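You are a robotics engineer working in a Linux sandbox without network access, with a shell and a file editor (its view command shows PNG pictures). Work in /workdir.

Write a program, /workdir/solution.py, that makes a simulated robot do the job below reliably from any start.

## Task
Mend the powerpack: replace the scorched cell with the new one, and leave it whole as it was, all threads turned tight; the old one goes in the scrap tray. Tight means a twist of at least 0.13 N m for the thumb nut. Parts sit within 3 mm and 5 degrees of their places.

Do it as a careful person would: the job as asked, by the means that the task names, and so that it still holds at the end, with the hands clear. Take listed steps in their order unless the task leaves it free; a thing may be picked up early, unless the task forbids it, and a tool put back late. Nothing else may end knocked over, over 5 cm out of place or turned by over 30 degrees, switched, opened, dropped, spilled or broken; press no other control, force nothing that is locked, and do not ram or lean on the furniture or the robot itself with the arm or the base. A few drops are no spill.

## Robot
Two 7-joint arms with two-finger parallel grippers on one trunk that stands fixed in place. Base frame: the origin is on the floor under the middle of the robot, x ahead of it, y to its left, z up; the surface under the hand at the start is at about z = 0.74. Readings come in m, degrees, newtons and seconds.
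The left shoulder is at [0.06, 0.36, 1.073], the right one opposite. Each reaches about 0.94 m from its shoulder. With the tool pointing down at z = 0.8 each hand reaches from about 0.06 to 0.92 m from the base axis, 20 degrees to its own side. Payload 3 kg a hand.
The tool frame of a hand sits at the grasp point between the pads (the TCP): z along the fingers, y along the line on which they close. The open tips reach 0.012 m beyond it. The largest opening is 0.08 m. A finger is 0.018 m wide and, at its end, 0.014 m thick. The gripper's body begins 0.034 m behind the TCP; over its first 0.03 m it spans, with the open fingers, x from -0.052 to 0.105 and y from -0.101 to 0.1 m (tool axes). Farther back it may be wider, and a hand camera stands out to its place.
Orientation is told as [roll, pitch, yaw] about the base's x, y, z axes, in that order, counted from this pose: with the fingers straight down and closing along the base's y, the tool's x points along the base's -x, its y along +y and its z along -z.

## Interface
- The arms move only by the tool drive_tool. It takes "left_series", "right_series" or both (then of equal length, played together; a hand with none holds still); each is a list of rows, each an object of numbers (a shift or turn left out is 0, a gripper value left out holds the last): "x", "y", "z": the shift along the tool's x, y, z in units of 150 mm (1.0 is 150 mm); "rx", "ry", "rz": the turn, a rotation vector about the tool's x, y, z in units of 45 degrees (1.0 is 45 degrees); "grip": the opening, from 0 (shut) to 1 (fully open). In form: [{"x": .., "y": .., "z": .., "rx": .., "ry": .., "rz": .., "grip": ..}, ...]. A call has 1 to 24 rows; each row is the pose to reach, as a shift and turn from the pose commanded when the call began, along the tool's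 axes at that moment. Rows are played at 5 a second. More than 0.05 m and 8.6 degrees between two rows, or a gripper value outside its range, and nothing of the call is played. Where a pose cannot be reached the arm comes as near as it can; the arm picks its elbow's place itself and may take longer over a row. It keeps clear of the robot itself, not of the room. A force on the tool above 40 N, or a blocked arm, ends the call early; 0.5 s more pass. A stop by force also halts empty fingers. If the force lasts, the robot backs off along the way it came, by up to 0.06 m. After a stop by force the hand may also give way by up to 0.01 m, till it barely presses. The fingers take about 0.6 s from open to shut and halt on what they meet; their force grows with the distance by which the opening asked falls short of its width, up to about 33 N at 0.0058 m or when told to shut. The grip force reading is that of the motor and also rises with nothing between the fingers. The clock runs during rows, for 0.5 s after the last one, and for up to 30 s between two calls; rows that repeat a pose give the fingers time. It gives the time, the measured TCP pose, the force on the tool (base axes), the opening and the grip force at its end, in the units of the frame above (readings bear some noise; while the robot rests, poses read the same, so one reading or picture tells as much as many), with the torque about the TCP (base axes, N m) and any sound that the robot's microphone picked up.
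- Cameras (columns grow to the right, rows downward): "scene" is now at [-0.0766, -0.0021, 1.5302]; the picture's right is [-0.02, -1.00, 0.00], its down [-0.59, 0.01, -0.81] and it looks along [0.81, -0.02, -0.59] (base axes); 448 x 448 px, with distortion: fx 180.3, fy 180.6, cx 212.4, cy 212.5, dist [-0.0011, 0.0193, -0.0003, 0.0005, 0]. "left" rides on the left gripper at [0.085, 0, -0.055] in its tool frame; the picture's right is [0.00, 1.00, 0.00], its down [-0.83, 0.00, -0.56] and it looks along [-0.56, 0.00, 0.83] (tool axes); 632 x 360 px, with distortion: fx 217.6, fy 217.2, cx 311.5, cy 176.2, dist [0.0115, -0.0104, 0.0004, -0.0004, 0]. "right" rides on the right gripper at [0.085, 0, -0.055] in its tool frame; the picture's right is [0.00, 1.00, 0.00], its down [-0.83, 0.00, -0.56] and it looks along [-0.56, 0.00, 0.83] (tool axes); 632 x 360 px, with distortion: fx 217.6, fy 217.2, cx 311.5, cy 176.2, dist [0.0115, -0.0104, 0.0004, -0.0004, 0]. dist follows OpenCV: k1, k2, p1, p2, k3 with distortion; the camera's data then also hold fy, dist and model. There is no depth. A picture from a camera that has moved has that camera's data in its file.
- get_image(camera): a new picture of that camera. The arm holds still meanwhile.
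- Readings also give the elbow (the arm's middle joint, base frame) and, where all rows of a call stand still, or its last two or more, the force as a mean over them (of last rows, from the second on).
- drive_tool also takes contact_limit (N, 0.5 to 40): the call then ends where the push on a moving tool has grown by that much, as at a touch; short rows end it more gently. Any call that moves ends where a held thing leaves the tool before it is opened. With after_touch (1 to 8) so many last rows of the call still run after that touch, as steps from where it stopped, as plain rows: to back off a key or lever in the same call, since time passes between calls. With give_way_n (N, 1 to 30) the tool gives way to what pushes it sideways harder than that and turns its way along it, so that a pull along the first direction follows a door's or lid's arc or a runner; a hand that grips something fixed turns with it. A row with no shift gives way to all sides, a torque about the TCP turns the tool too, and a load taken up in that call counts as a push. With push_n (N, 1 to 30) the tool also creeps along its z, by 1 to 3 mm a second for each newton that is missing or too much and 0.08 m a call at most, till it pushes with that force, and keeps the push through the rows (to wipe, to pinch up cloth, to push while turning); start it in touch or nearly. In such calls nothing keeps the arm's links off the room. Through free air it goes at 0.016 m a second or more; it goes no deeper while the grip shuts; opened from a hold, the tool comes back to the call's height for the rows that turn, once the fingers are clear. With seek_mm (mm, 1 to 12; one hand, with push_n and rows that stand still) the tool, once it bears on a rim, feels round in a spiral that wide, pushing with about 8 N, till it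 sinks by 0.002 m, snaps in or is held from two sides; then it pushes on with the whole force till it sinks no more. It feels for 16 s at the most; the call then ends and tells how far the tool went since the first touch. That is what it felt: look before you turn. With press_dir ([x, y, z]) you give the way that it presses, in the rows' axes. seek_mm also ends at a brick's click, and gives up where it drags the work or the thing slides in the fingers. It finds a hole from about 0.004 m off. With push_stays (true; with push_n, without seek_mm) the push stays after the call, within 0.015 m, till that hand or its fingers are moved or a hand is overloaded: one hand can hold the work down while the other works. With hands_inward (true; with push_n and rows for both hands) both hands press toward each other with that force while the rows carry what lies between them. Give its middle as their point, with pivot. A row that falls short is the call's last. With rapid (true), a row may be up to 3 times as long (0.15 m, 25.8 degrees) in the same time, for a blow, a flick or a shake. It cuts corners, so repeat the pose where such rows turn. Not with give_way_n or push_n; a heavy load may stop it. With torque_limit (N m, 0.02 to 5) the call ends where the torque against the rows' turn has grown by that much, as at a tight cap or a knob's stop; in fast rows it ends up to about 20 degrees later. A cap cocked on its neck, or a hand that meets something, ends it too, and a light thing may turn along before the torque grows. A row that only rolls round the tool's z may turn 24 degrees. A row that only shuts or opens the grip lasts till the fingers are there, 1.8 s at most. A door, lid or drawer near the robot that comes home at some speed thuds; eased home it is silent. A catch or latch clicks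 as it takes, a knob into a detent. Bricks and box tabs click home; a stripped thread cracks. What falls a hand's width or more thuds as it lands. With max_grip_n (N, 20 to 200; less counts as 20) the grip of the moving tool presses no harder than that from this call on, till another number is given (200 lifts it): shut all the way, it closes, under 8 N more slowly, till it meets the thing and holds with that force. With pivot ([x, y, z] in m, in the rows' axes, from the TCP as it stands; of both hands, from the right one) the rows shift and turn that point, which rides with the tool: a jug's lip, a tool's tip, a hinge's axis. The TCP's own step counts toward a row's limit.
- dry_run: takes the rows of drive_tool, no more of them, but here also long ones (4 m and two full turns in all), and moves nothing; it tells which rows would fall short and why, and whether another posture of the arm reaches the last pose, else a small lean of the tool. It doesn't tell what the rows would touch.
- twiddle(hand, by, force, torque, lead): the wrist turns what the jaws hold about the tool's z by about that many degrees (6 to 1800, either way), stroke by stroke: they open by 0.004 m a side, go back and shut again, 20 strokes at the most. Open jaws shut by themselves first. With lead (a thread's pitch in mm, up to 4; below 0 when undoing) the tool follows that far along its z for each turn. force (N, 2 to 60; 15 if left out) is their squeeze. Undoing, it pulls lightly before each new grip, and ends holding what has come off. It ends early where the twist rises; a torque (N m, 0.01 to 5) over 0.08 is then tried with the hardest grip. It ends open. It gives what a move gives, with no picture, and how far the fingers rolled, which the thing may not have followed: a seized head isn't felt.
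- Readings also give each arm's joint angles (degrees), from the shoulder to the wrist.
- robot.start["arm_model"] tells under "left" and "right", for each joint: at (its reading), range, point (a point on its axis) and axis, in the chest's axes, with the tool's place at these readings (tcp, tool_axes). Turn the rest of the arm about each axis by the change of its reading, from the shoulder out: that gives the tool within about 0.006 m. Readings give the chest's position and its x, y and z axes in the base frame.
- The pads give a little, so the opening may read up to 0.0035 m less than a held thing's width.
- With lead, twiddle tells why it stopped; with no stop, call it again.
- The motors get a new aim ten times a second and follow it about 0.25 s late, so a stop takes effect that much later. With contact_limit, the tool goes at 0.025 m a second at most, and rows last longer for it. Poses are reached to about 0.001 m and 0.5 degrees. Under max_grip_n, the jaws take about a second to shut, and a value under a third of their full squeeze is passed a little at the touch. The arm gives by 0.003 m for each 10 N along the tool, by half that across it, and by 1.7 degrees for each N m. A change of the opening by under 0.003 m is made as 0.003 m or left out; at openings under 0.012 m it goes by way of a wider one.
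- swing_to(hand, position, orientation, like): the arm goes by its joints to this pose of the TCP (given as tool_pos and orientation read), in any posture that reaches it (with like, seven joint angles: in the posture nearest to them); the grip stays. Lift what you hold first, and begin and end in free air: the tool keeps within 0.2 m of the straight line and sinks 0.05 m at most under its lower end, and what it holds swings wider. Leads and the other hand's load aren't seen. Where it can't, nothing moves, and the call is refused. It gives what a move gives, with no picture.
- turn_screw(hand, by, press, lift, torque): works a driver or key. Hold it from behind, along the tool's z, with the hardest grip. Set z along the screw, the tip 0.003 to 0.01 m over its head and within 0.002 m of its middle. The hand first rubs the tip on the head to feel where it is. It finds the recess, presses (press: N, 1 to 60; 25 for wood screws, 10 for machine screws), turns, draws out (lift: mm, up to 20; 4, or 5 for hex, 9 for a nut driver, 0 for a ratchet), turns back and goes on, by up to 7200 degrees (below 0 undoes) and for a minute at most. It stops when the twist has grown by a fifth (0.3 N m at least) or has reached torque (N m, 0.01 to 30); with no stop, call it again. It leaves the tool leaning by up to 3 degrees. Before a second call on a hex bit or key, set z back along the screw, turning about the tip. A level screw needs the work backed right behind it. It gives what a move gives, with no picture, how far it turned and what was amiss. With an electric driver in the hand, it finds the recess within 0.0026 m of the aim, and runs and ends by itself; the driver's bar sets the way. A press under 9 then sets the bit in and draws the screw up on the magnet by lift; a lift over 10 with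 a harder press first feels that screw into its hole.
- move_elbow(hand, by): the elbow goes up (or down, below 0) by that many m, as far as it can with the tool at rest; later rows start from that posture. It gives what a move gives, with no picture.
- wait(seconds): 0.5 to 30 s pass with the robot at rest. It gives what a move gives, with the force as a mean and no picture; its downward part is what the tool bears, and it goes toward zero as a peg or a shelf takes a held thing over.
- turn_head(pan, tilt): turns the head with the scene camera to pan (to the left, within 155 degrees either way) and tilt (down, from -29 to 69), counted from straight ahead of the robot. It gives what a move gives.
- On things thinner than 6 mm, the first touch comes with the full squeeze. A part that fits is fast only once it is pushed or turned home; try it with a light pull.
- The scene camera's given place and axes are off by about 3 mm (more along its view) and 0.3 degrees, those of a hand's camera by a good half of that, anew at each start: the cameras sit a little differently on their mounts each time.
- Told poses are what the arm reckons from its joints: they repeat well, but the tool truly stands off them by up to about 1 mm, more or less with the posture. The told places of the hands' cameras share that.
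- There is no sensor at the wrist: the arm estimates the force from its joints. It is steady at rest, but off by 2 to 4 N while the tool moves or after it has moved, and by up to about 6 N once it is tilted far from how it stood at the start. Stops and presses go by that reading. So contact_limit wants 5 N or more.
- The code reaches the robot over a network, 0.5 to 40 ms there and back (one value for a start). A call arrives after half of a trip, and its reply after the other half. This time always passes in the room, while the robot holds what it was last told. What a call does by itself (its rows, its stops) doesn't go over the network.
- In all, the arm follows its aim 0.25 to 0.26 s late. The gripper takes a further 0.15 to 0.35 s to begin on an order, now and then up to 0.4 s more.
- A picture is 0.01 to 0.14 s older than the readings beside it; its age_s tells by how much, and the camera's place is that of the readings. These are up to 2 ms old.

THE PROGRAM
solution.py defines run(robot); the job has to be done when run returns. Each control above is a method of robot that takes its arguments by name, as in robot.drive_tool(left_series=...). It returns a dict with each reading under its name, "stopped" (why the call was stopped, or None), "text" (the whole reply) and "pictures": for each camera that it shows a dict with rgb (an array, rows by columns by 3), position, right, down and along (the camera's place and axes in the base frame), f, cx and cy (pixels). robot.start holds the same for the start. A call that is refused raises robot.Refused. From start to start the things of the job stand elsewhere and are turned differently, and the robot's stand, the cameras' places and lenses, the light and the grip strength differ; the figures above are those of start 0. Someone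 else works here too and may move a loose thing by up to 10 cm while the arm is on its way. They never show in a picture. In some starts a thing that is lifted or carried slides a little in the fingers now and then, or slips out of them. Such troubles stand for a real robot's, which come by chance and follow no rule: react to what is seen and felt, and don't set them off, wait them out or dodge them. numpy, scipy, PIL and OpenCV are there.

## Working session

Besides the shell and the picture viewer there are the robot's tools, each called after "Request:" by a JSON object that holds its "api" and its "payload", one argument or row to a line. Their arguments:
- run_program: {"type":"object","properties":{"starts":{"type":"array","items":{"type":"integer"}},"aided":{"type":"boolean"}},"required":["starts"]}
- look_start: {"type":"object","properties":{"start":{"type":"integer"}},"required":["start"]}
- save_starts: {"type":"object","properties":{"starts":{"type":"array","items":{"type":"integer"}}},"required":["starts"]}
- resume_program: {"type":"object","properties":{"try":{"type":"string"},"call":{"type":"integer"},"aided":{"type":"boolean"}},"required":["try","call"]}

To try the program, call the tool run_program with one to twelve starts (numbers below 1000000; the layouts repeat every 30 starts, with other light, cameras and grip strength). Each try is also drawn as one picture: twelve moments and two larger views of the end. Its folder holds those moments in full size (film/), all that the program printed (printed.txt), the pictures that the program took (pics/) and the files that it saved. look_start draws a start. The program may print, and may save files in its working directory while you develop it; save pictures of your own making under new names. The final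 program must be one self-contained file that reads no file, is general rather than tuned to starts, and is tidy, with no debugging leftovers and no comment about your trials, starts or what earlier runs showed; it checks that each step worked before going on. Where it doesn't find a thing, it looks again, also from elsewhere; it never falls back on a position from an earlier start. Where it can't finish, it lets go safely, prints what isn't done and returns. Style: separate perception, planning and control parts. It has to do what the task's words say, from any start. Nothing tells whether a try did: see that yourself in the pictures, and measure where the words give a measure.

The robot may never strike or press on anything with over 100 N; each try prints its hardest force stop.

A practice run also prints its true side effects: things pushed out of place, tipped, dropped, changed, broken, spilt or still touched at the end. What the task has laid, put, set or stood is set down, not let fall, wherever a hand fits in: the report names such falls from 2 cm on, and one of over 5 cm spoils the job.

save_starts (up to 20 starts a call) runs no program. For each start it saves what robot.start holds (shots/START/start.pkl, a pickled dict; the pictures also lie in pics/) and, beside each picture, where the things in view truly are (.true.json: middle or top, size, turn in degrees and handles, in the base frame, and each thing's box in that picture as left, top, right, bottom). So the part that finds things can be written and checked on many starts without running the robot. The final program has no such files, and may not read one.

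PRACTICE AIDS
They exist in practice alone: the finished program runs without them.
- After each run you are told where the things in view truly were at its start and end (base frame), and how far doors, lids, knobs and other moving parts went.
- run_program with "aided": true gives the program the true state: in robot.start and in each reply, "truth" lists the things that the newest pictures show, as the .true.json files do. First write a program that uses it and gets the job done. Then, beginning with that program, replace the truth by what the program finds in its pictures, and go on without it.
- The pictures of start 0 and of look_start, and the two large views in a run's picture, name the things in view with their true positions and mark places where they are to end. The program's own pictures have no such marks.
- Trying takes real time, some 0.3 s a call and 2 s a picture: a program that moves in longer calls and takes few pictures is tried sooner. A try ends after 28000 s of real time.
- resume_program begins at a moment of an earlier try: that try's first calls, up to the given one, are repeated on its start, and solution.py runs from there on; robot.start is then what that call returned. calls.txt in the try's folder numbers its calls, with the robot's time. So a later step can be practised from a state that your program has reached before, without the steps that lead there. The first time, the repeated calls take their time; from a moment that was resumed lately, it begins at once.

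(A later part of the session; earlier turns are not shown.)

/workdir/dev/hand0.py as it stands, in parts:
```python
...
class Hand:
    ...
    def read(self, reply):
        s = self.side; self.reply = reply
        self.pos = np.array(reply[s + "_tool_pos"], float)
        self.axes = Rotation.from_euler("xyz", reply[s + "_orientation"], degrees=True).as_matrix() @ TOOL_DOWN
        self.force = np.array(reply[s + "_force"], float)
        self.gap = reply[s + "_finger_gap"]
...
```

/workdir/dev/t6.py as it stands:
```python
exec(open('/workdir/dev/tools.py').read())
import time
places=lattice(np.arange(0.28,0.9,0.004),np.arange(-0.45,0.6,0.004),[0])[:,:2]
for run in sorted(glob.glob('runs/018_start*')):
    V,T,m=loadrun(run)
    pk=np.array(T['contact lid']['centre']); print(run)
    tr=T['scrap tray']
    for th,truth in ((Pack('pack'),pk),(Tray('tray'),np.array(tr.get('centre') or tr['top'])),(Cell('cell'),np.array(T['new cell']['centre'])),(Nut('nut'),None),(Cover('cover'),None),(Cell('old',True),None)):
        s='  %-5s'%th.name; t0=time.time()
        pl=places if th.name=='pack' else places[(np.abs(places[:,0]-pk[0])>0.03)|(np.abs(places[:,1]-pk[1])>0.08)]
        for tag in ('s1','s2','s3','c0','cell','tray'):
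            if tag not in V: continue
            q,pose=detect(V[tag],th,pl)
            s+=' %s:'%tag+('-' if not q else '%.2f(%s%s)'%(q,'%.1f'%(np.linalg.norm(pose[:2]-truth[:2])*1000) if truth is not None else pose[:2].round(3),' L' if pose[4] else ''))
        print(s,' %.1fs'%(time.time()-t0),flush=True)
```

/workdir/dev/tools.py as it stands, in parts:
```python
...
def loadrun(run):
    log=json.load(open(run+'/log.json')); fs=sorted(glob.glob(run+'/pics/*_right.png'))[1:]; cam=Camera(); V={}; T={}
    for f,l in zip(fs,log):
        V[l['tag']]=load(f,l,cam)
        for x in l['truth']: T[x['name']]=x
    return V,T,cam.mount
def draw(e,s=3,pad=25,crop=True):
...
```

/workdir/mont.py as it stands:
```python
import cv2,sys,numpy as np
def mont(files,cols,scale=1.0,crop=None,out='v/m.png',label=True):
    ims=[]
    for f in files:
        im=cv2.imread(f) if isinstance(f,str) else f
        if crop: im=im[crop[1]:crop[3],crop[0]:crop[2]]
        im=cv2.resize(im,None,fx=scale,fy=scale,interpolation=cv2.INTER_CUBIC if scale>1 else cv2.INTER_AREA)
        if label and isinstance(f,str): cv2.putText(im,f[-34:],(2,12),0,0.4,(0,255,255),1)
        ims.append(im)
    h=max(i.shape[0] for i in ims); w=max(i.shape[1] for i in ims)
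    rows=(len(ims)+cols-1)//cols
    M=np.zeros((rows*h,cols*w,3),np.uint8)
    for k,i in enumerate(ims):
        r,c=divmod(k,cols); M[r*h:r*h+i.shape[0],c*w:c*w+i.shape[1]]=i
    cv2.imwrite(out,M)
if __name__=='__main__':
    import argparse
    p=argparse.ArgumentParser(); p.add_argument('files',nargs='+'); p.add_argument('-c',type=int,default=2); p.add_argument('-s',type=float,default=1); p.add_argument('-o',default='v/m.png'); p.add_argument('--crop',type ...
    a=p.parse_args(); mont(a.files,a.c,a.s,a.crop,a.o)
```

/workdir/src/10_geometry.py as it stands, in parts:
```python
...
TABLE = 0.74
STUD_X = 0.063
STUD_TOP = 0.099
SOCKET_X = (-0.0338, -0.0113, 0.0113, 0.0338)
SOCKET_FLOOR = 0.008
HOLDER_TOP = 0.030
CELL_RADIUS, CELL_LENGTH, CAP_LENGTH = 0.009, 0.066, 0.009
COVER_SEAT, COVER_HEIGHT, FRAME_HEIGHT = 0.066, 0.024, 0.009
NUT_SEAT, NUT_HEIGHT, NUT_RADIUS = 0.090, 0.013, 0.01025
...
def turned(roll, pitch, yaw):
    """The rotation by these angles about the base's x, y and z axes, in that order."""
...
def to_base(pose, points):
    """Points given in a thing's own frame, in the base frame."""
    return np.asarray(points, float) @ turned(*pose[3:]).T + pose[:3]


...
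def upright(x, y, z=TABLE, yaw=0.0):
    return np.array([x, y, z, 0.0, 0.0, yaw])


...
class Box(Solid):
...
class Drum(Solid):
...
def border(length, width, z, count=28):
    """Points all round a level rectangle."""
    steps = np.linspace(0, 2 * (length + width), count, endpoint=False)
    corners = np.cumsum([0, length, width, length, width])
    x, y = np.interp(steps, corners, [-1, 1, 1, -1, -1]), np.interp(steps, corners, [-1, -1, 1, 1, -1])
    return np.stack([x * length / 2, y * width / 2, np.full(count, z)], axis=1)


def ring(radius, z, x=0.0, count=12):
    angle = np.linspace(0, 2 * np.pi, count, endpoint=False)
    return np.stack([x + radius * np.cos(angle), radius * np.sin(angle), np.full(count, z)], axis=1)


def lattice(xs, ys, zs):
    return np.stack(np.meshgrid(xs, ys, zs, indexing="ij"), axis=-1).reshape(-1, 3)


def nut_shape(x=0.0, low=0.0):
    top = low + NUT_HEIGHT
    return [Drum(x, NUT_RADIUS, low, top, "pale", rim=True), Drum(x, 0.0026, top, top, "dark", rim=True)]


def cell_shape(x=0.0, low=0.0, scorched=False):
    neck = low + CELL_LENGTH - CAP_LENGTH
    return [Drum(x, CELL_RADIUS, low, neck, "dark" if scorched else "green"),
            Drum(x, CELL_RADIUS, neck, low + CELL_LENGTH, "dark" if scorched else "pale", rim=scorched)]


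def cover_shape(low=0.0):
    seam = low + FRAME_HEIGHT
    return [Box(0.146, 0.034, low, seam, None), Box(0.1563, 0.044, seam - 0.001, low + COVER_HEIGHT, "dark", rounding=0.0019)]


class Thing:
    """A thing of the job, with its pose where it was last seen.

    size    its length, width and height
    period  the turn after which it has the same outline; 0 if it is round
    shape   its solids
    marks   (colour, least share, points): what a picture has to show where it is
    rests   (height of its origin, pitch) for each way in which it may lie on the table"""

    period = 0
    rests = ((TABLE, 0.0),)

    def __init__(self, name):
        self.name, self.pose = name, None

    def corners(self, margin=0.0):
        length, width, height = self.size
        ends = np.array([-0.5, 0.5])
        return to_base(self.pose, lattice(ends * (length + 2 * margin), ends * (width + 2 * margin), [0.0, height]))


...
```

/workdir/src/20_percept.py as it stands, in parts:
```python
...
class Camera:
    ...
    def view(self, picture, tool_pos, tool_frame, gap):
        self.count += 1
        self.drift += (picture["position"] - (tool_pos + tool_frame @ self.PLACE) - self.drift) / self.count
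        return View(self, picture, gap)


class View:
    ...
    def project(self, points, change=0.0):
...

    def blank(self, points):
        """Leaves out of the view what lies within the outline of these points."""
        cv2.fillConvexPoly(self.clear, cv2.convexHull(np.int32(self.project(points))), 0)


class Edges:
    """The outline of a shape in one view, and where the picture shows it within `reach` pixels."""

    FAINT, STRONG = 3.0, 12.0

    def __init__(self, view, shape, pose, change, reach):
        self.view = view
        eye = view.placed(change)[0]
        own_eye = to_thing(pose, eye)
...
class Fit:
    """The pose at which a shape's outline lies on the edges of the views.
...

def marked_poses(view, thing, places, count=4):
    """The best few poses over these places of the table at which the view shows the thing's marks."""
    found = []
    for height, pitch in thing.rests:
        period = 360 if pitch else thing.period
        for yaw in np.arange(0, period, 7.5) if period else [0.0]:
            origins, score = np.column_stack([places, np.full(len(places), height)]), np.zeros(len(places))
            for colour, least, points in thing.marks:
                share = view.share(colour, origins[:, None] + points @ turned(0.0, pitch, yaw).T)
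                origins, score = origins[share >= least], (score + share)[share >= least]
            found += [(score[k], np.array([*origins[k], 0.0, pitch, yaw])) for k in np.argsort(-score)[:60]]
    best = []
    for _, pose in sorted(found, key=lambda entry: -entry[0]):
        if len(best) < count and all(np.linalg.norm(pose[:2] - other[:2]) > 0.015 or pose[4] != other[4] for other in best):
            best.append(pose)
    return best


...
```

View /workdir/v/a.png

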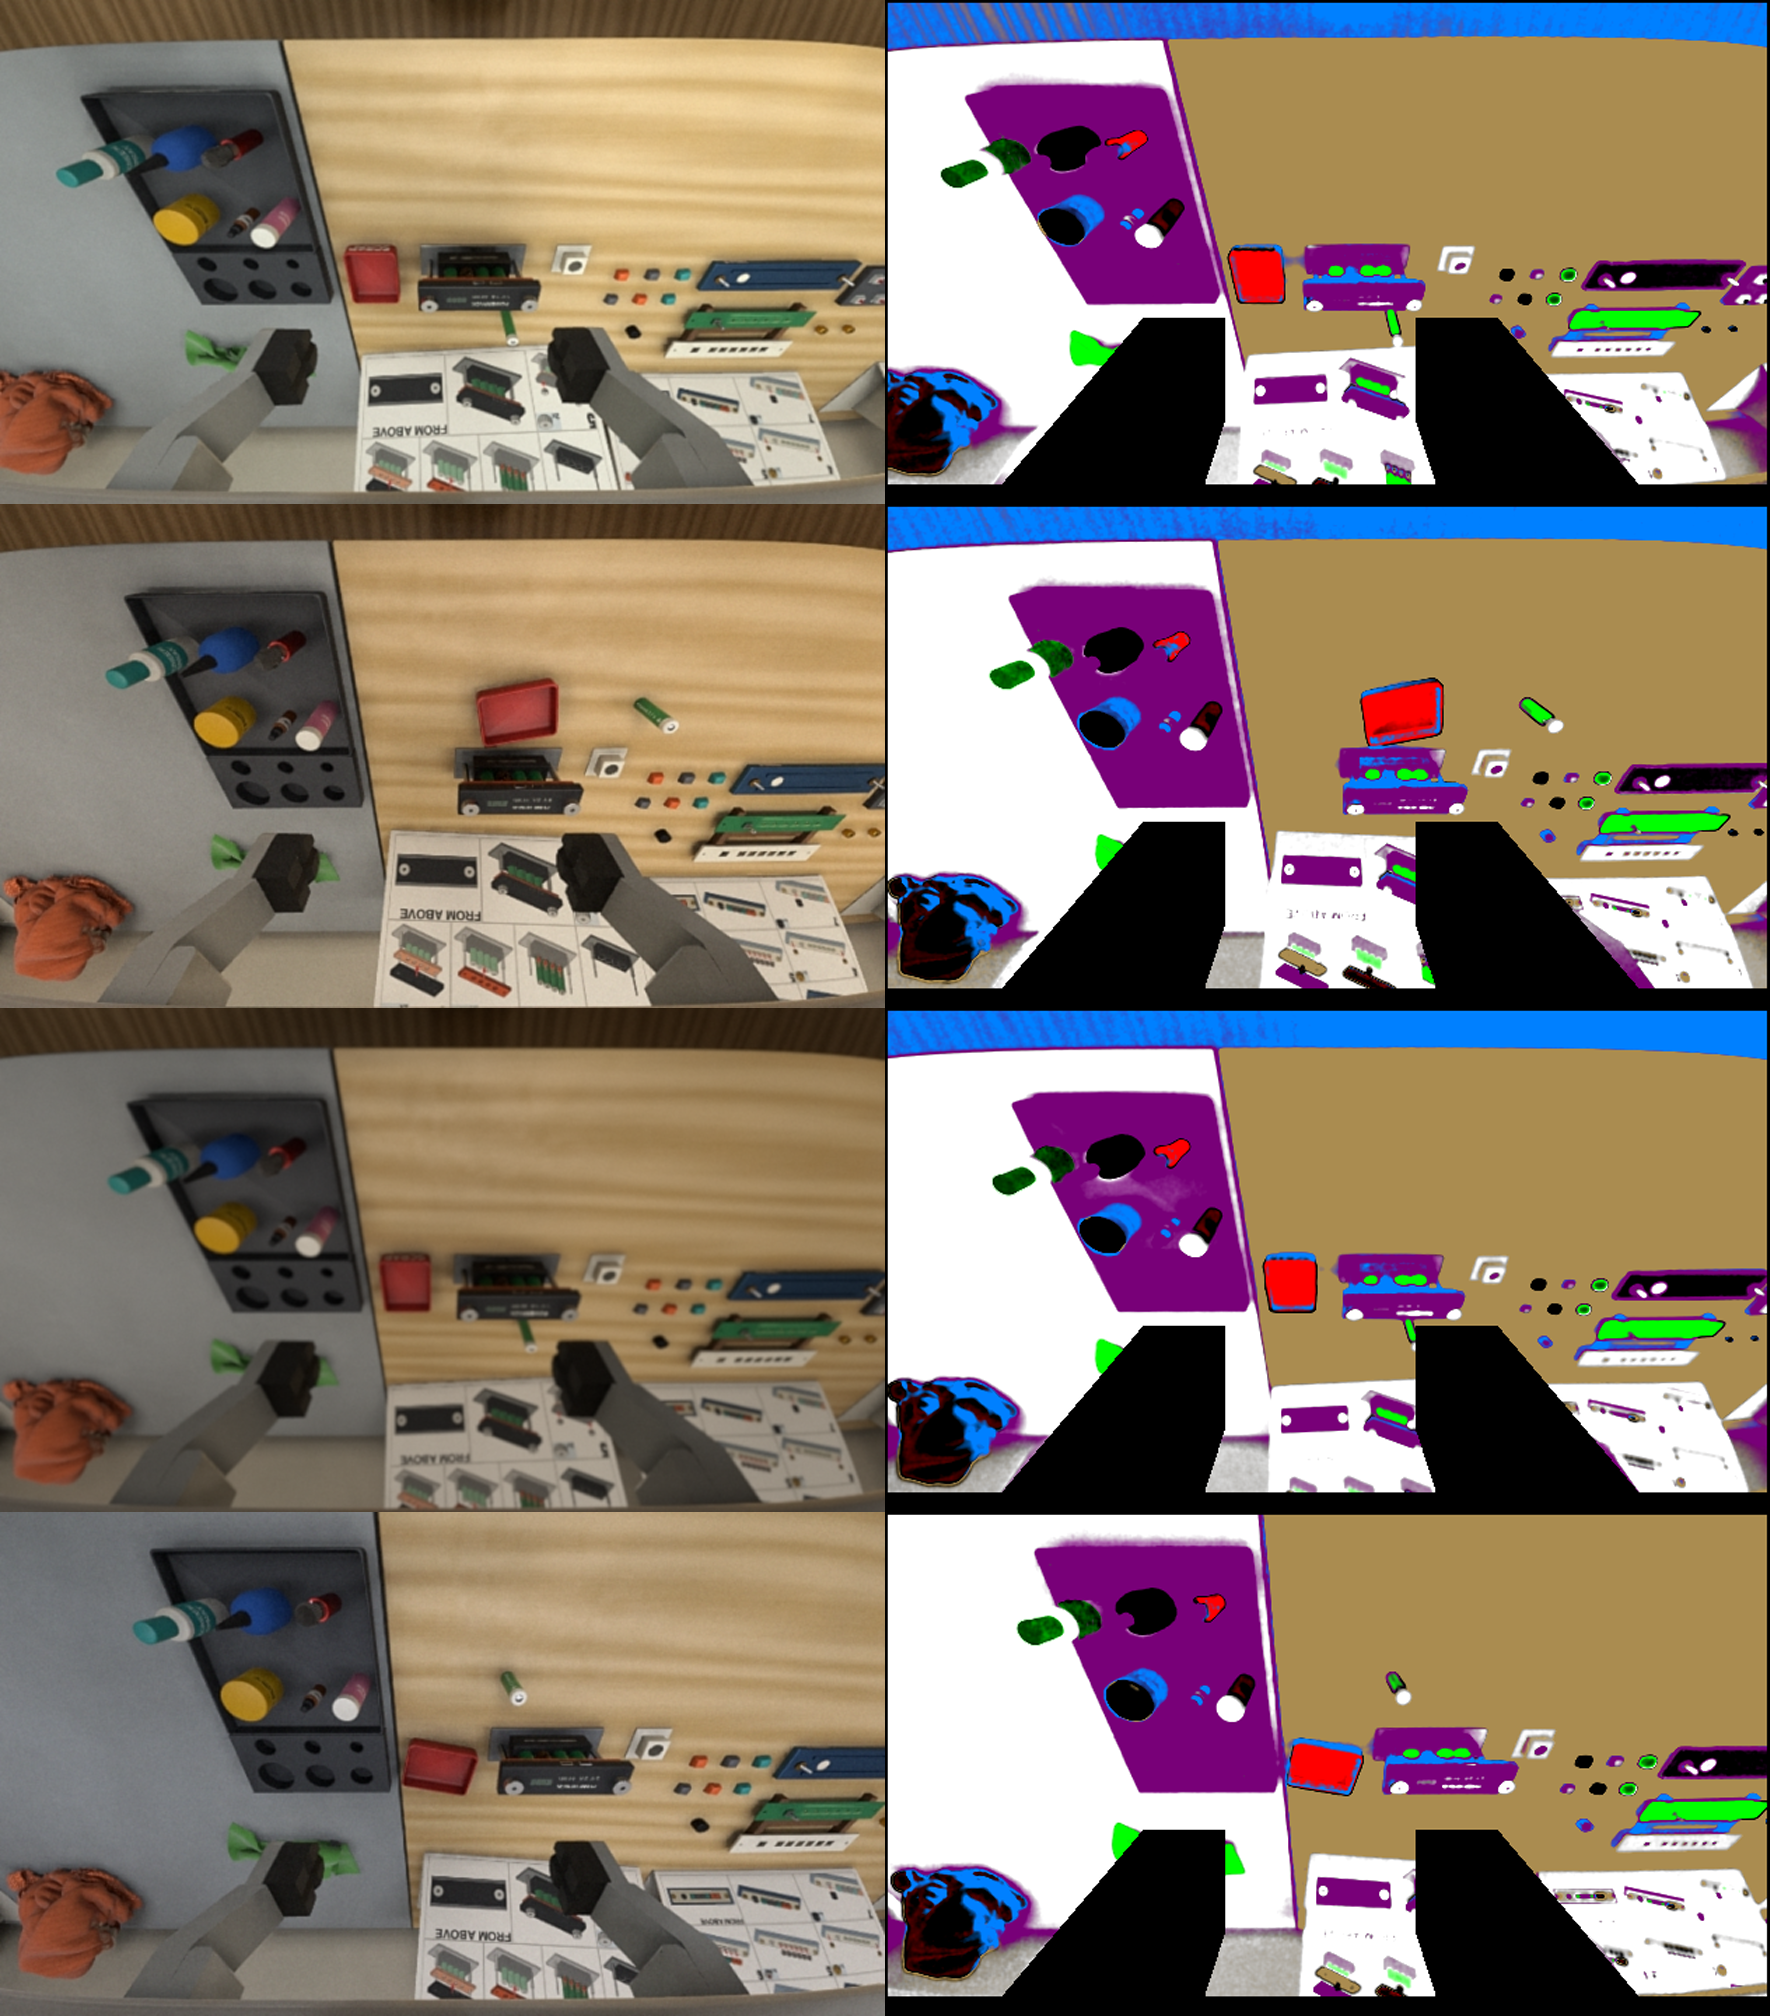

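```bash
cd /workdir && python3 - <<'EOF'
g=open('src/10_geometry.py').read()
g=g[:g.index('class Thing:')]
g+='''def box_hull(length, width, low, high):
    return lattice([-length / 2, length / 2], [-width / 2, width / 2], [low, high])


def drum_hull(radius, height):
    return np.concatenate([ring(radius, 0.0, count=16), ring(radius, height, count=16)])


class Thing:
    """A thing of the job, with its pose where it was last seen.

    period  the turn after which it has the same outline; 0 if it is round
    rests   (height of its origin, pitch) for each way in which it may lie on the table
    hull    points that enclose it
    shape   its solids
    marks   (colour, least share, points): what a picture has to show where it is"""

    period = 0
    rests = ((TABLE, 0.0),)

    def __init__(self, name):
        self.name, self.pose = name, None


class Nut(Thing):
    hull = drum_hull(NUT_RADIUS, NUT_HEIGHT)
    shape = nut_shape()
    marks = (("pale", 0.7, ring(0.0068, NUT_HEIGHT)), ("no pale", 0.6, ring(0.018, 0.009)))


class Cell(Thing):
    rests = ((TABLE, 0.0), (TABLE + CELL_RADIUS, 90.0))
    hull = drum_hull(CELL_RADIUS, CELL_LENGTH)
    CORE = lattice([0.0], [0.0], np.linspace(0.004, 0.034, 7))

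    def __init__(self, name, scorched=False):
        super().__init__(name)
        self.shape = cell_shape(scorched=scorched)
        body = "brown" if scorched else "green"
        self.marks = ((body, 0.35, self.CORE), ("no ground" if scorched else "pale", 0.4, ring(0.006, CELL_LENGTH - 0.001)),
                      ("ground", 0.3, ring(0.018, 0.02)))


class Cover(Thing):
    """The contact lid with the cell frame under it. Its lettering is on the side of its +x."""

    period = 180
    hull = np.concatenate([box_hull(0.146, 0.034, 0.0, 0.0), box_hull(0.156, 0.044, FRAME_HEIGHT, COVER_HEIGHT)])
    shape = cover_shape()
    marks = (("dark", 0.7, border(0.10, 0.034, COVER_HEIGHT, 10)), ("wood", 0.4, border(0.18, 0.07, COVER_HEIGHT, 14)),
             ("dark", 0.75, border(0.146, 0.034, COVER_HEIGHT)))
    LETTERING = lattice(np.linspace(0.012, 0.036, 13), np.linspace(-0.011, 0.011, 12), [COVER_HEIGHT])


class Tray(Thing):
    period = 180
    hull = box_hull(0.100, 0.075, 0.0, 0.025)
    shape = [Box(0.100, 0.075, 0.0, 0.025, "red", rim=True, rounding=0.001)]
    marks = (("red", 0.6, border(0.05, 0.04, 0.015, 8)), ("red", 0.6, border(0.09, 0.065, 0.025)),
             ("no red", 0.55, border(0.116, 0.091, 0.025)))


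class Pack(Thing):
    """The powerpack with what is on it: `cells` tells for each filled socket whether its cell is
    scorched, `nuts` for each end with a nut how high that stands above its seat."""

    period = 180

    def __init__(self, name):
        super().__init__(name)
        self.covered, self.cells, self.nuts = True, dict.fromkeys(range(len(SOCKET_X)), False), {-1: 0.0, 1: 0.0}

    @property
    def hull(self):
        top = box_hull(0.156, 0.044, NUT_SEAT, NUT_SEAT) if self.covered else box_hull(0.131, 0.018, STUD_TOP, STUD_TOP)
        return np.concatenate([box_hull(0.156, 0.056, 0.0, SOCKET_FLOOR), top])

    @property
    def shape(self):
        solids = [Box(0.154, 0.0546, 0.0, SOCKET_FLOOR, "pale", rim=True), Box(0.104, 0.030, SOCKET_FLOOR, HOLDER_TOP, "dark")]
        for end in (-1, 1):
            solids += [Drum(end * STUD_X, 0.0045, SOCKET_FLOOR, 0.045, None), Drum(end * STUD_X, 0.0025, 0.045, STUD_TOP, None)]
        for socket, scorched in self.cells.items():
            solids += cell_shape(SOCKET_X[socket], SOCKET_FLOOR, scorched)
        for end, rise in self.nuts.items():
            solids += nut_shape(end * STUD_X, NUT_SEAT + rise)
        return solids + (cover_shape(COVER_SEAT) if self.covered else [])

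    @property
    def marks(self):
        if not self.covered:
            tops = [ring(0.006, SOCKET_FLOOR + CELL_LENGTH, SOCKET_X[socket], 6)
                    for socket, scorched in self.cells.items() if not scorched]
            return [("no wood", 0.75, border(0.10, 0.04, SOCKET_FLOOR, 10)), ("pale", 0.45, np.concatenate(tops)),
                    ("no wood", 0.75, border(0.144, 0.046, SOCKET_FLOOR))]
        nuts = [("pale", 0.4, ring(0.0068, NUT_SEAT + NUT_HEIGHT + rise, end * STUD_X, 8)) for end, rise in self.nuts.items()]
        return [("dark", 0.7, border(0.08, 0.034, NUT_SEAT, 10)), *nuts, ("wood", 0.15, border(0.18, 0.07, NUT_SEAT, 14)),
                ("dark", 0.6, border(0.148, 0.036, NUT_SEAT))]
'''
open('src/10_geometry.py','w').write(g)

p=open('src/20_percept.py').read()
old=p[p.index('    def blank(self, points):'):p.index('class Edges:')]
new='''    def silhouette(self, points, grown=0):
        """The pixels within the outline of these points, grown by so many."""
        mask = np.zeros(self.clear.shape, np.uint8)
        cv2.fillConvexPoly(mask, cv2.convexHull(np.int32(np.rint(self.project(points) * 8))), 1, shift=3)
        return cv2.dilate(mask, cv2.getStructuringElement(cv2.MORPH_ELLIPSE, (2 * grown + 1,) * 2)) > 0

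    def halo(self, points):
        """How much bare ground shows just outside the outline of these points."""
        around = self.silhouette(points, 5) & ~self.silhouette(points, 2) & (self.clear > 0)
        return float(self.shares["ground"][around].mean()) if around.any() else 0.0


'''
p=p.replace(old,new)
p=p[:p.index('def marked_poses')]+'''def marked_poses(view, thing, places, count=3):
    """The best few poses over these places of the table at which the view shows the thing's marks."""
    found, marks = [], thing.marks
    colour, least, points = marks[0]
    anchor = np.array([0.0, 0.0, points[:, 2].mean()])
    for height, pitch in thing.rests:
        level = height + (turned(0.0, pitch, 0.0) @ anchor)[2]
        anchors = np.column_stack([places, np.full(len(places), level)])
        anchors = anchors[view.share(colour, anchors[:, None] + points[::3] * 0.3 - anchor * 0.3) >= least / 2]
        period = 360 if pitch else thing.period
        for yaw in np.arange(0, period, 7.5) if period else [0.0]:
            axes = turned(0.0, pitch, yaw)
            origins, score = anchors - axes @ anchor, np.zeros(len(anchors))
            for mark_colour, mark_least, mark_points in marks:
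                share = view.share(mark_colour, origins[:, None] + mark_points @ axes.T)
                origins, score = origins[share >= mark_least], (score + share)[share >= mark_least]
            found += [(score[k], np.array([*origins[k], 0.0, pitch, yaw])) for k in np.argsort(-score)[:60]]
    best = []
    for _, pose in sorted(found, key=lambda entry: -entry[0]):
        alike = [other for other in best if other[4] == pose[4]]
        if len(alike) < count and all(np.linalg.norm(pose[:2] - other[:2]) > 0.015 for other in alike):
            best.append(pose)
    return best


def recognise(view, thing, guess, reaches=(9, 6, 4, 3, 2)):
    """How surely the view shows the thing near the guessed pose (0: not at all), and its pose there."""
    fit = Fit([view], thing.shape, guess, Fit.FLAT if thing.period or guess[4] else Fit.ROUND, reaches=reaches)
    shares = [view.share(colour, to_base(fit.pose, points)) - least for colour, least, points in thing.marks]
    halo = view.halo(to_base(fit.pose, thing.hull))
    recognise.last=(fit.support,halo,np.round(shares,2))
    return (fit.support * halo if fit.support > 0.4 and halo > 0.3 and np.min(shares) >= 0 else 0.0), fit.pose


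def detect(view, thing, places):
    """The surest sight of the thing over these places, as `recognise` gives it."""
    sights = [(*recognise(view, thing, guess, (6, 4, 3, 2)),recognise.last) for guess in marked_poses(view, thing, places)]
    return max(sights, key=lambda sight: sight[0], default=(0.0, None,None))
'''
open('src/20_percept.py','w').write(p)
t=open('dev/t6.py').read()
t=t.replace("q,pose=detect","q,pose,last=detect").replace("'%.2f(%s%s)'%(q,","'%.2f/%.2f(%s%s)'%(last[0],last[1],").replace("sorted(glob.glob('runs/018_start*'))","sorted(glob.glob('runs/018_start*'))[int(sys.argv[1])::2]")
open('dev/t6.py','w').write(t)
EOF
(OMP_NUM_THREADS=1 python3 dev/t6.py 0 > /tmp/a.txt & OMP_NUM_THREADS=1 python3 dev/t6.py 1 > /tmp/b.txt; wait); cat /tmp/a.txt /tmp/b.txt
```

```text
runs/018_start0
  pack  s1:0.79/0.96(1.3) s2:0.74/0.94(2.4) s3:1.00/1.00(0.7) c0:0.66/0.88(0.5) cell:- tray:-  3.2s
  tray  s1:0.66/0.92(7.3) s2:0.50/0.91(6.5) s3:- c0:- cell:0.73/1.00(2.6) tray:0.85/1.00(1.0)  0.6s
  cell  s1:0.91/0.82(2.0) s2:0.91/0.87(2.7) s3:- c0:- cell:0.64/1.00(0.9) tray:-  1.1s
  nut   s1:0.95/0.58([ 0.57 -0.1 ]) s2:0.98/0.60([ 0.57 -0.14]) s3:0.45/0.32([ 0.61 -0.01]) c0:- cell:- tray:0.48/0.39([0.69 0.57])  0.5s
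  cover s1:0.75/0.97([ 0.31 -0.2 ]) s2:0.77/0.97([ 0.31 -0.01]) s3:0.50/0.40([ 0.61 -0.32]) c0:- cell:0.58/0.88([0.64 0.34]) tray:-  1.7s
  old   s1:- s2:0.43/0.66([0.33 0.56]) s3:- c0:0.47/0.75([0.79 0.3 ] L) cell:- tray:-  1.8s
runs/018_start14
  pack  s1:0.71/0.94(2.2) s2:0.64/0.93(2.0) s3:0.96/1.00(2.9) c0:0.74/0.88(2.4) cell:- tray:-  2.2s
  tray  s1:0.69/0.88(6.6) s2:0.70/0.89(5.3) s3:- c0:- cell:0.51/0.38(58.7) tray:0.92/1.00(2.2)  0.3s
  cell  s1:0.74/0.77(4.8 L) s2:0.73/0.92(6.4 L) s3:- c0:0.75/1.00(1.8) cell:0.68/1.00(1.4) tray:0.47/0.72(1.5 L)  1.5s
  nut   s1:0.78/0.75([0.72 0.01]) s2:0.55/0.58([ 0.64 -0.2 ]) s3:0.68/0.87([0.68 0.  ]) c0:0.52/0.80([0.72 0.01]) cell:- tray:0.61/0.42([0.73 0.02])  0.3s
  cover s1:0.41/0.57([ 0.61 -0.01]) s2:0.41/0.67([ 0.61 -0.11]) s3:0.49/0.41([ 0.56 -0.27]) c0:- cell:- tray:0.69/0.70([0.59 0.47])  1.2s
  old   s1:- s2:- s3:- c0:0.45/0.76([0.74 0.35] L) cell:- tray:-  0.8s
runs/018_start2
  pack  s1:0.66/0.97(3.0) s2:0.62/0.98(0.9) s3:0.99/1.00(2.6) c0:0.76/0.88(2.0) tray:0.78/0.92(2.8)  2.0s
  tray  s1:0.99/1.00(3.1) s2:0.70/0.50(1.1) s3:0.63/0.97(2.6) c0:0.74/0.50(2.1) tray:0.95/1.00(2.5)  0.4s
  cell  s1:0.76/0.70(1.7 L) s2:0.80/0.97(4.6 L) s3:0.80/1.00(2.0) c0:0.75/1.00(2.0) tray:-  0.9s
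  nut   s1:0.69/0.55([ 0.7  -0.11]) s2:0.52/0.56([ 0.71 -0.2 ]) s3:0.68/0.83([0.74 0.03]) c0:0.63/0.76([0.78 0.04]) tray:0.58/0.38([0.59 0.22])  0.3s
  cover s1:0.77/0.92([ 0.31 -0.09]) s2:0.81/1.00([0.31 0.29]) s3:- c0:0.44/0.39([ 0.64 -0.01]) tray:0.42/0.40([0.61 0.09])  1.2s
  old   s1:- s2:0.41/0.70([ 0.59 -0.17] L) s3:- c0:0.51/0.73([0.79 0.34] L) tray:-  1.1s
runs/018_start28
  pack  s1:0.74/1.00(2.4) s2:0.69/0.96(2.5) s3:0.97/0.94(1.3) c0:0.82/0.85(2.2) cell:- tray:0.83/0.93(2.3)  2.0s
  tray  s1:0.72/0.88(5.3) s2:0.53/0.69(14.0) s3:0.69/0.65(2.7) c0:0.54/0.61(4.1) cell:- tray:0.79/0.98(1.3)  0.4s
  cell  s1:0.84/1.00(4.2) s2:0.88/1.00(4.9 L) s3:0.63/1.00(2.7) c0:0.74/1.00(3.7) cell:0.66/1.00(1.3) tray:-  1.1s
  nut   s1:1.00/0.83([0.68 0.12]) s2:1.00/0.83([0.68 0.08]) s3:0.63/0.81([0.64 0.11]) c0:0.59/0.76([0.68 0.14]) cell:0.45/0.75([0.62 0.12]) tray:-  0.4s
  cover s1:0.47/0.52([ 0.56 -0.02]) s2:- s3:- c0:0.42/0.42([ 0.55 -0.01]) cell:- tray:0.83/0.80([ 0.42 -0.28])  1.1s
  old   s1:- s2:- s3:- c0:0.55/0.68([0.7  0.35] L) cell:0.42/0.50([0.67 0.5 ] L) tray:0.49/0.81([0.69 0.34] L)  0.9s
runs/018_start5
  pack  s1:0.72/0.98(1.4) s2:0.62/0.98(0.2) s3:1.00/0.99(2.1) c0:0.60/0.91(1.8) cell:- tray:0.71/0.93(2.2)  2.9s
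  tray  s1:0.64/0.80(10.1) s2:0.54/0.49(20.2) s3:0.97/0.62(1.6) c0:0.53/0.45(1.1) cell:0.59/1.00(13.6) tray:0.93/0.94(0.6)  0.4s
  cell  s1:0.72/1.00(2.6) s2:0.67/1.00(2.9) s3:- c0:- cell:0.55/1.00(1.7) tray:0.67/1.00(1.9)  1.1s
  nut   s1:0.66/0.84([0.49 0.01]) s2:0.66/0.51([ 0.64 -0.07]) s3:0.43/0.35([0.56 0.14]) c0:- cell:- tray:0.59/0.77([0.42 0.04])  0.3s
  cover s1:0.55/0.64([0.62 0.1 ]) s2:0.53/0.57([0.61 0.01]) s3:- c0:0.44/0.38([0.6  0.09]) cell:0.44/0.45([ 0.28 -0.08]) tray:0.45/0.33([0.56 0.21])  1.3s
  old   s1:0.46/0.65([ 0.56 -0.1 ] L) s2:0.43/0.72([ 0.56 -0.09] L) s3:0.43/0.59([0.74 0.46] L) c0:0.45/0.70([0.74 0.44] L) cell:- tray:0.48/0.67([0.74 0.45] L)  1.2s
runs/018_start8
  pack  s1:0.68/0.95(2.1) s2:0.75/0.91(2.0) s3:0.99/0.93(1.0) c0:0.58/0.90(2.0) cell:- tray:0.77/0.93(2.4)  2.6s
  tray  s1:0.63/0.66(11.4) s2:0.48/0.49(11.6) s3:0.98/0.60(3.0) c0:0.70/0.48(2.9) cell:- tray:0.93/0.78(0.8)  0.4s
  cell  s1:- s2:- s3:- c0:- cell:0.49/0.99(1.2) tray:0.81/0.96(1.6)  1.3s
  nut   s1:1.00/0.68([0.67 0.18]) s2:0.65/0.51([ 0.64 -0.07]) s3:0.63/0.86([0.63 0.15]) c0:0.67/0.87([ 0.74 -0.09]) cell:- tray:0.87/0.75([0.63 0.25])  0.3s
  cover s1:0.50/0.56([0.61 0.11]) s2:0.43/0.55([0.62 0.07]) s3:- c0:0.42/0.37([0.59 0.05]) cell:- tray:0.41/0.33([0.56 0.19])  1.4s
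  old   s1:0.41/0.76([ 0.55 -0.09] L) s2:0.44/0.80([ 0.56 -0.08] L) s3:- c0:0.53/0.73([0.74 0.45] L) cell:0.43/0.57([0.29 0.17] L) tray:0.58/0.71([0.74 0.45] L)  1.1s
runs/018_start12
  pack  s1:0.73/0.98(4.0) s2:0.70/0.98(3.7) s3:0.99/1.00(3.8) c0:0.83/0.89(3.4) cell:- tray:-  3.6s
  tray  s1:- s2:0.55/0.52(40.2) s3:0.99/1.00(4.8) c0:0.86/0.65(3.5) cell:- tray:0.97/1.00(3.2)  0.6s
  cell  s1:0.94/0.98(5.2) s2:0.82/1.00(3.9) s3:0.54/1.00(17.1 L) c0:- cell:0.72/1.00(3.0) tray:0.94/1.00(5.3)  1.6s
  nut   s1:0.98/0.82([0.59 0.24]) s2:1.00/0.84([0.59 0.2 ]) s3:0.67/0.76([0.55 0.23]) c0:- cell:- tray:1.00/0.85([0.52 0.31])  0.6s
  cover s1:0.44/0.48([ 0.35 -0.27]) s2:- s3:0.49/0.40([ 0.56 -0.27]) c0:- cell:0.45/0.55([0.27 0.27]) tray:-  1.7s
  old   s1:0.73/0.96([ 0.7  -0.07] L) s2:- s3:- c0:- cell:- tray:0.49/0.51([0.74 0.35] L)  1.6s
runs/018_start19
  pack  s1:0.63/0.93(2.5) s2:0.69/0.98(3.0) s3:0.99/0.99(1.5) c0:0.70/0.91(1.7) tray:0.76/0.95(1.7)  2.5s
  tray  s1:0.98/0.97(3.4) s2:0.70/0.80(3.4) s3:- c0:0.49/0.54(7.8) tray:0.94/0.97(0.9)  0.3s
  cell  s1:0.70/0.63(8.4) s2:0.77/0.67(6.1) s3:0.69/1.00(2.8) c0:0.75/0.81(0.8) tray:0.46/0.40(197.4 L)  1.1s
  nut   s1:0.58/0.37([0.64 0.09]) s2:0.69/0.56([ 0.64 -0.  ]) s3:0.60/0.80([0.67 0.28]) c0:- tray:-  0.3s
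  cover s1:0.50/0.59([0.61 0.13]) s2:0.46/0.59([0.61 0.07]) s3:0.49/0.41([ 0.56 -0.12]) c0:0.43/0.38([0.59 0.12]) tray:0.52/0.44([0.58 0.26])  1.2s
  old   s1:- s2:- s3:- c0:- tray:0.45/0.70([0.74 0.49] L)  0.7s
runs/018_start25
  pack  s1:0.72/0.97(4.4) s2:0.73/0.97(2.3) s3:0.99/1.00(3.3) c0:0.79/0.87(3.4) cell:- tray:-  3.4s
  tray  s1:0.66/0.90(11.3) s2:0.50/0.91(5.9) s3:- c0:- cell:- tray:0.96/1.00(3.2)  0.3s
  cell  s1:0.87/1.00(4.9) s2:0.80/1.00(1.6) s3:- c0:- cell:- tray:0.91/1.00(2.7)  0.9s
  nut   s1:0.92/0.81([0.54 0.22]) s2:0.97/0.84([0.55 0.17]) s3:0.55/0.31([0.61 0.09]) c0:- cell:- tray:0.71/0.78([0.51 0.26])  0.3s
  cover s1:0.77/0.82([ 0.31 -0.04]) s2:0.75/0.88([ 0.31 -0.06]) s3:0.50/0.40([ 0.61 -0.22]) c0:- cell:0.43/0.67([0.64 0.58]) tray:-  1.4s
  old   s1:- s2:- s3:- c0:0.41/0.70([0.79 0.41] L) cell:- tray:-  1.3s
runs/018_start3
  pack  s1:0.70/0.96(0.9) s2:0.70/0.98(1.0) s3:0.97/1.00(0.9) c0:0.82/0.89(0.6) cell:- tray:0.69/0.93(1.3)  2.1s
  tray  s1:0.69/0.92(2.6) s2:0.72/0.86(11.6) s3:- c0:0.57/0.79(25.6) cell:- tray:0.96/0.96(1.1)  0.3s
  cell  s1:0.89/1.00(1.2) s2:0.75/1.00(4.0) s3:- c0:- cell:0.71/1.00(1.1) tray:0.95/1.00(7.3)  1.2s
  nut   s1:0.86/0.80([0.48 0.33]) s2:0.67/0.82([0.48 0.28]) s3:0.54/0.36([0.51 0.14]) c0:- cell:- tray:0.72/0.81([0.46 0.41])  0.3s
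  cover s1:0.47/0.59([0.56 0.11]) s2:0.51/0.63([0.56 0.01]) s3:0.48/0.39([ 0.51 -0.17]) c0:0.44/0.39([0.55 0.09]) cell:- tray:-  1.1s
  old   s1:0.44/0.60([0.69 0.45] L) s2:- s3:0.41/0.60([0.69 0.46] L) c0:- cell:- tray:-  1.2s
runs/018_start7
  pack  s1:0.58/0.97(1.5) s2:0.57/0.95(2.9) s3:0.96/1.00(1.1) c0:0.78/0.84(0.9) tray:0.77/0.93(0.2)  2.9s
  tray  s1:1.00/1.00(1.3) s2:0.74/0.54(2.4) s3:0.65/1.00(1.4) c0:0.72/0.51(1.5) tray:0.69/1.00(1.0)  0.6s
  cell  s1:0.72/0.78(11.1 L) s2:0.81/0.87(13.0 L) s3:- c0:0.61/0.99(4.4 L) tray:0.61/0.77(34.7 L)  1.4s
  nut   s1:0.54/0.54([ 0.71 -0.04]) s2:0.48/0.52([ 0.71 -0.14]) s3:0.63/0.85([0.74 0.06]) c0:0.60/0.80([0.78 0.07]) tray:0.57/0.38([0.59 0.28])  0.4s
  cover s1:0.70/0.71([0.31 0.05]) s2:0.73/0.82([ 0.32 -0.04]) s3:- c0:0.43/0.39([0.65 0.04]) tray:0.80/0.77([ 0.54 -0.23])  1.5s
  old   s1:0.52/0.75([ 0.59 -0.14] L) s2:- s3:- c0:0.47/0.69([0.79 0.4 ] L) tray:-  1.3s
runs/018_start9
  pack  s1:0.75/0.93(3.0) s2:0.73/0.95(2.9) s3:1.00/1.00(2.2) c0:0.64/0.93(2.4) cell:- tray:-  2.3s
  tray  s1:- s2:- s3:0.99/1.00(3.4) c0:0.70/0.75(4.3) cell:- tray:0.93/1.00(1.8)  0.3s
  cell  s1:- s2:- s3:- c0:0.70/1.00(2.4) cell:- tray:0.69/1.00(1.8)  1.2s
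  nut   s1:1.00/0.84([0.64 0.06]) s2:0.69/0.51([ 0.57 -0.13]) s3:0.63/0.88([0.61 0.05]) c0:0.73/0.78([0.64 0.05]) cell:- tray:0.63/0.79([0.6  0.09])  0.3s
  cover s1:0.45/0.50([0.56 0.05]) s2:- s3:0.51/0.40([ 0.51 -0.22]) c0:- cell:0.54/0.66([0.55 0.51]) tray:0.64/0.91([0.55 0.42])  1.1s
  old   s1:0.47/0.81([ 0.6  -0.12] L) s2:- s3:0.41/0.41([0.69 0.41] L) c0:0.56/0.72([0.69 0.39] L) cell:- tray:-  1.2s
```

```bash
cd /workdir && sed -i 's/Box(0.100, 0.075, 0.0, 0.025, "red", rim=True, rounding=0.001)/Box(0.100, 0.075, 0.0, 0.025, "red", rounding=0.002)/' src/10_geometry.py && cat > dev/t8.py <<'EOF'
exec(open('/workdir/dev/tools.py').read())
ims=[];ims2=[]
for s in (0,14,5,8,12,3,28,25):
    V,T,m=loadrun('runs/018_start%d'%s)
    c=T['new cell']['centre']; th=Cell('c')
    f=Fit([V['cell']],th.shape,upright(c[0],c[1]),Fit.ROUND); ims.append(draw(f.edges[0],5,10)); print(s,f.support,(f.pose[:2]-c[:2])*1000)
    t=T['scrap tray']; c=t.get('centre') or t['top']
    if len(ims2)<4:
        f=Fit([V['tray' if s!=0 else 's1']],Tray.shape,upright(c[0],c[1],TABLE,t['yaw'])); ims2.append(draw(f.edges[0],3,8)); print('  tray',f.support,(f.pose[:2]-c[:2])*1000)
mont(ims,8,1,out='v/a.png'); mont(ims2,4,1,out='v/b.png')
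mont(['v/a.png','v/b.png'],1,1,out='v/a.png',label=False)
EOF
python3 dev/t8.py
```

```text
0 0.6361623311893273 [0.33 0.89]
  tray 0.44907300469469014 [15.56 -8.66]
14 0.664129546954863 [-0.39 -1.33]
  tray 0.2660168478439439 [ 2.39 12.63]
5 0.5491275700313072 [1.27 1.06]
  tray 0.09505067119261125 [-1.02 -8.06]
8 0.4999868503287996 [ 0.35 -1.15]
  tray 0.07574597571030965 [4.46 1.52]
12 0.717799834207629 [-2.32 -1.93]
3 0.7232266673387395 [0.02 1.1 ]
28 0.6631613113505769 [1.29 0.01]
25 0.7039679048107765 [-0.99 -1.75]
```

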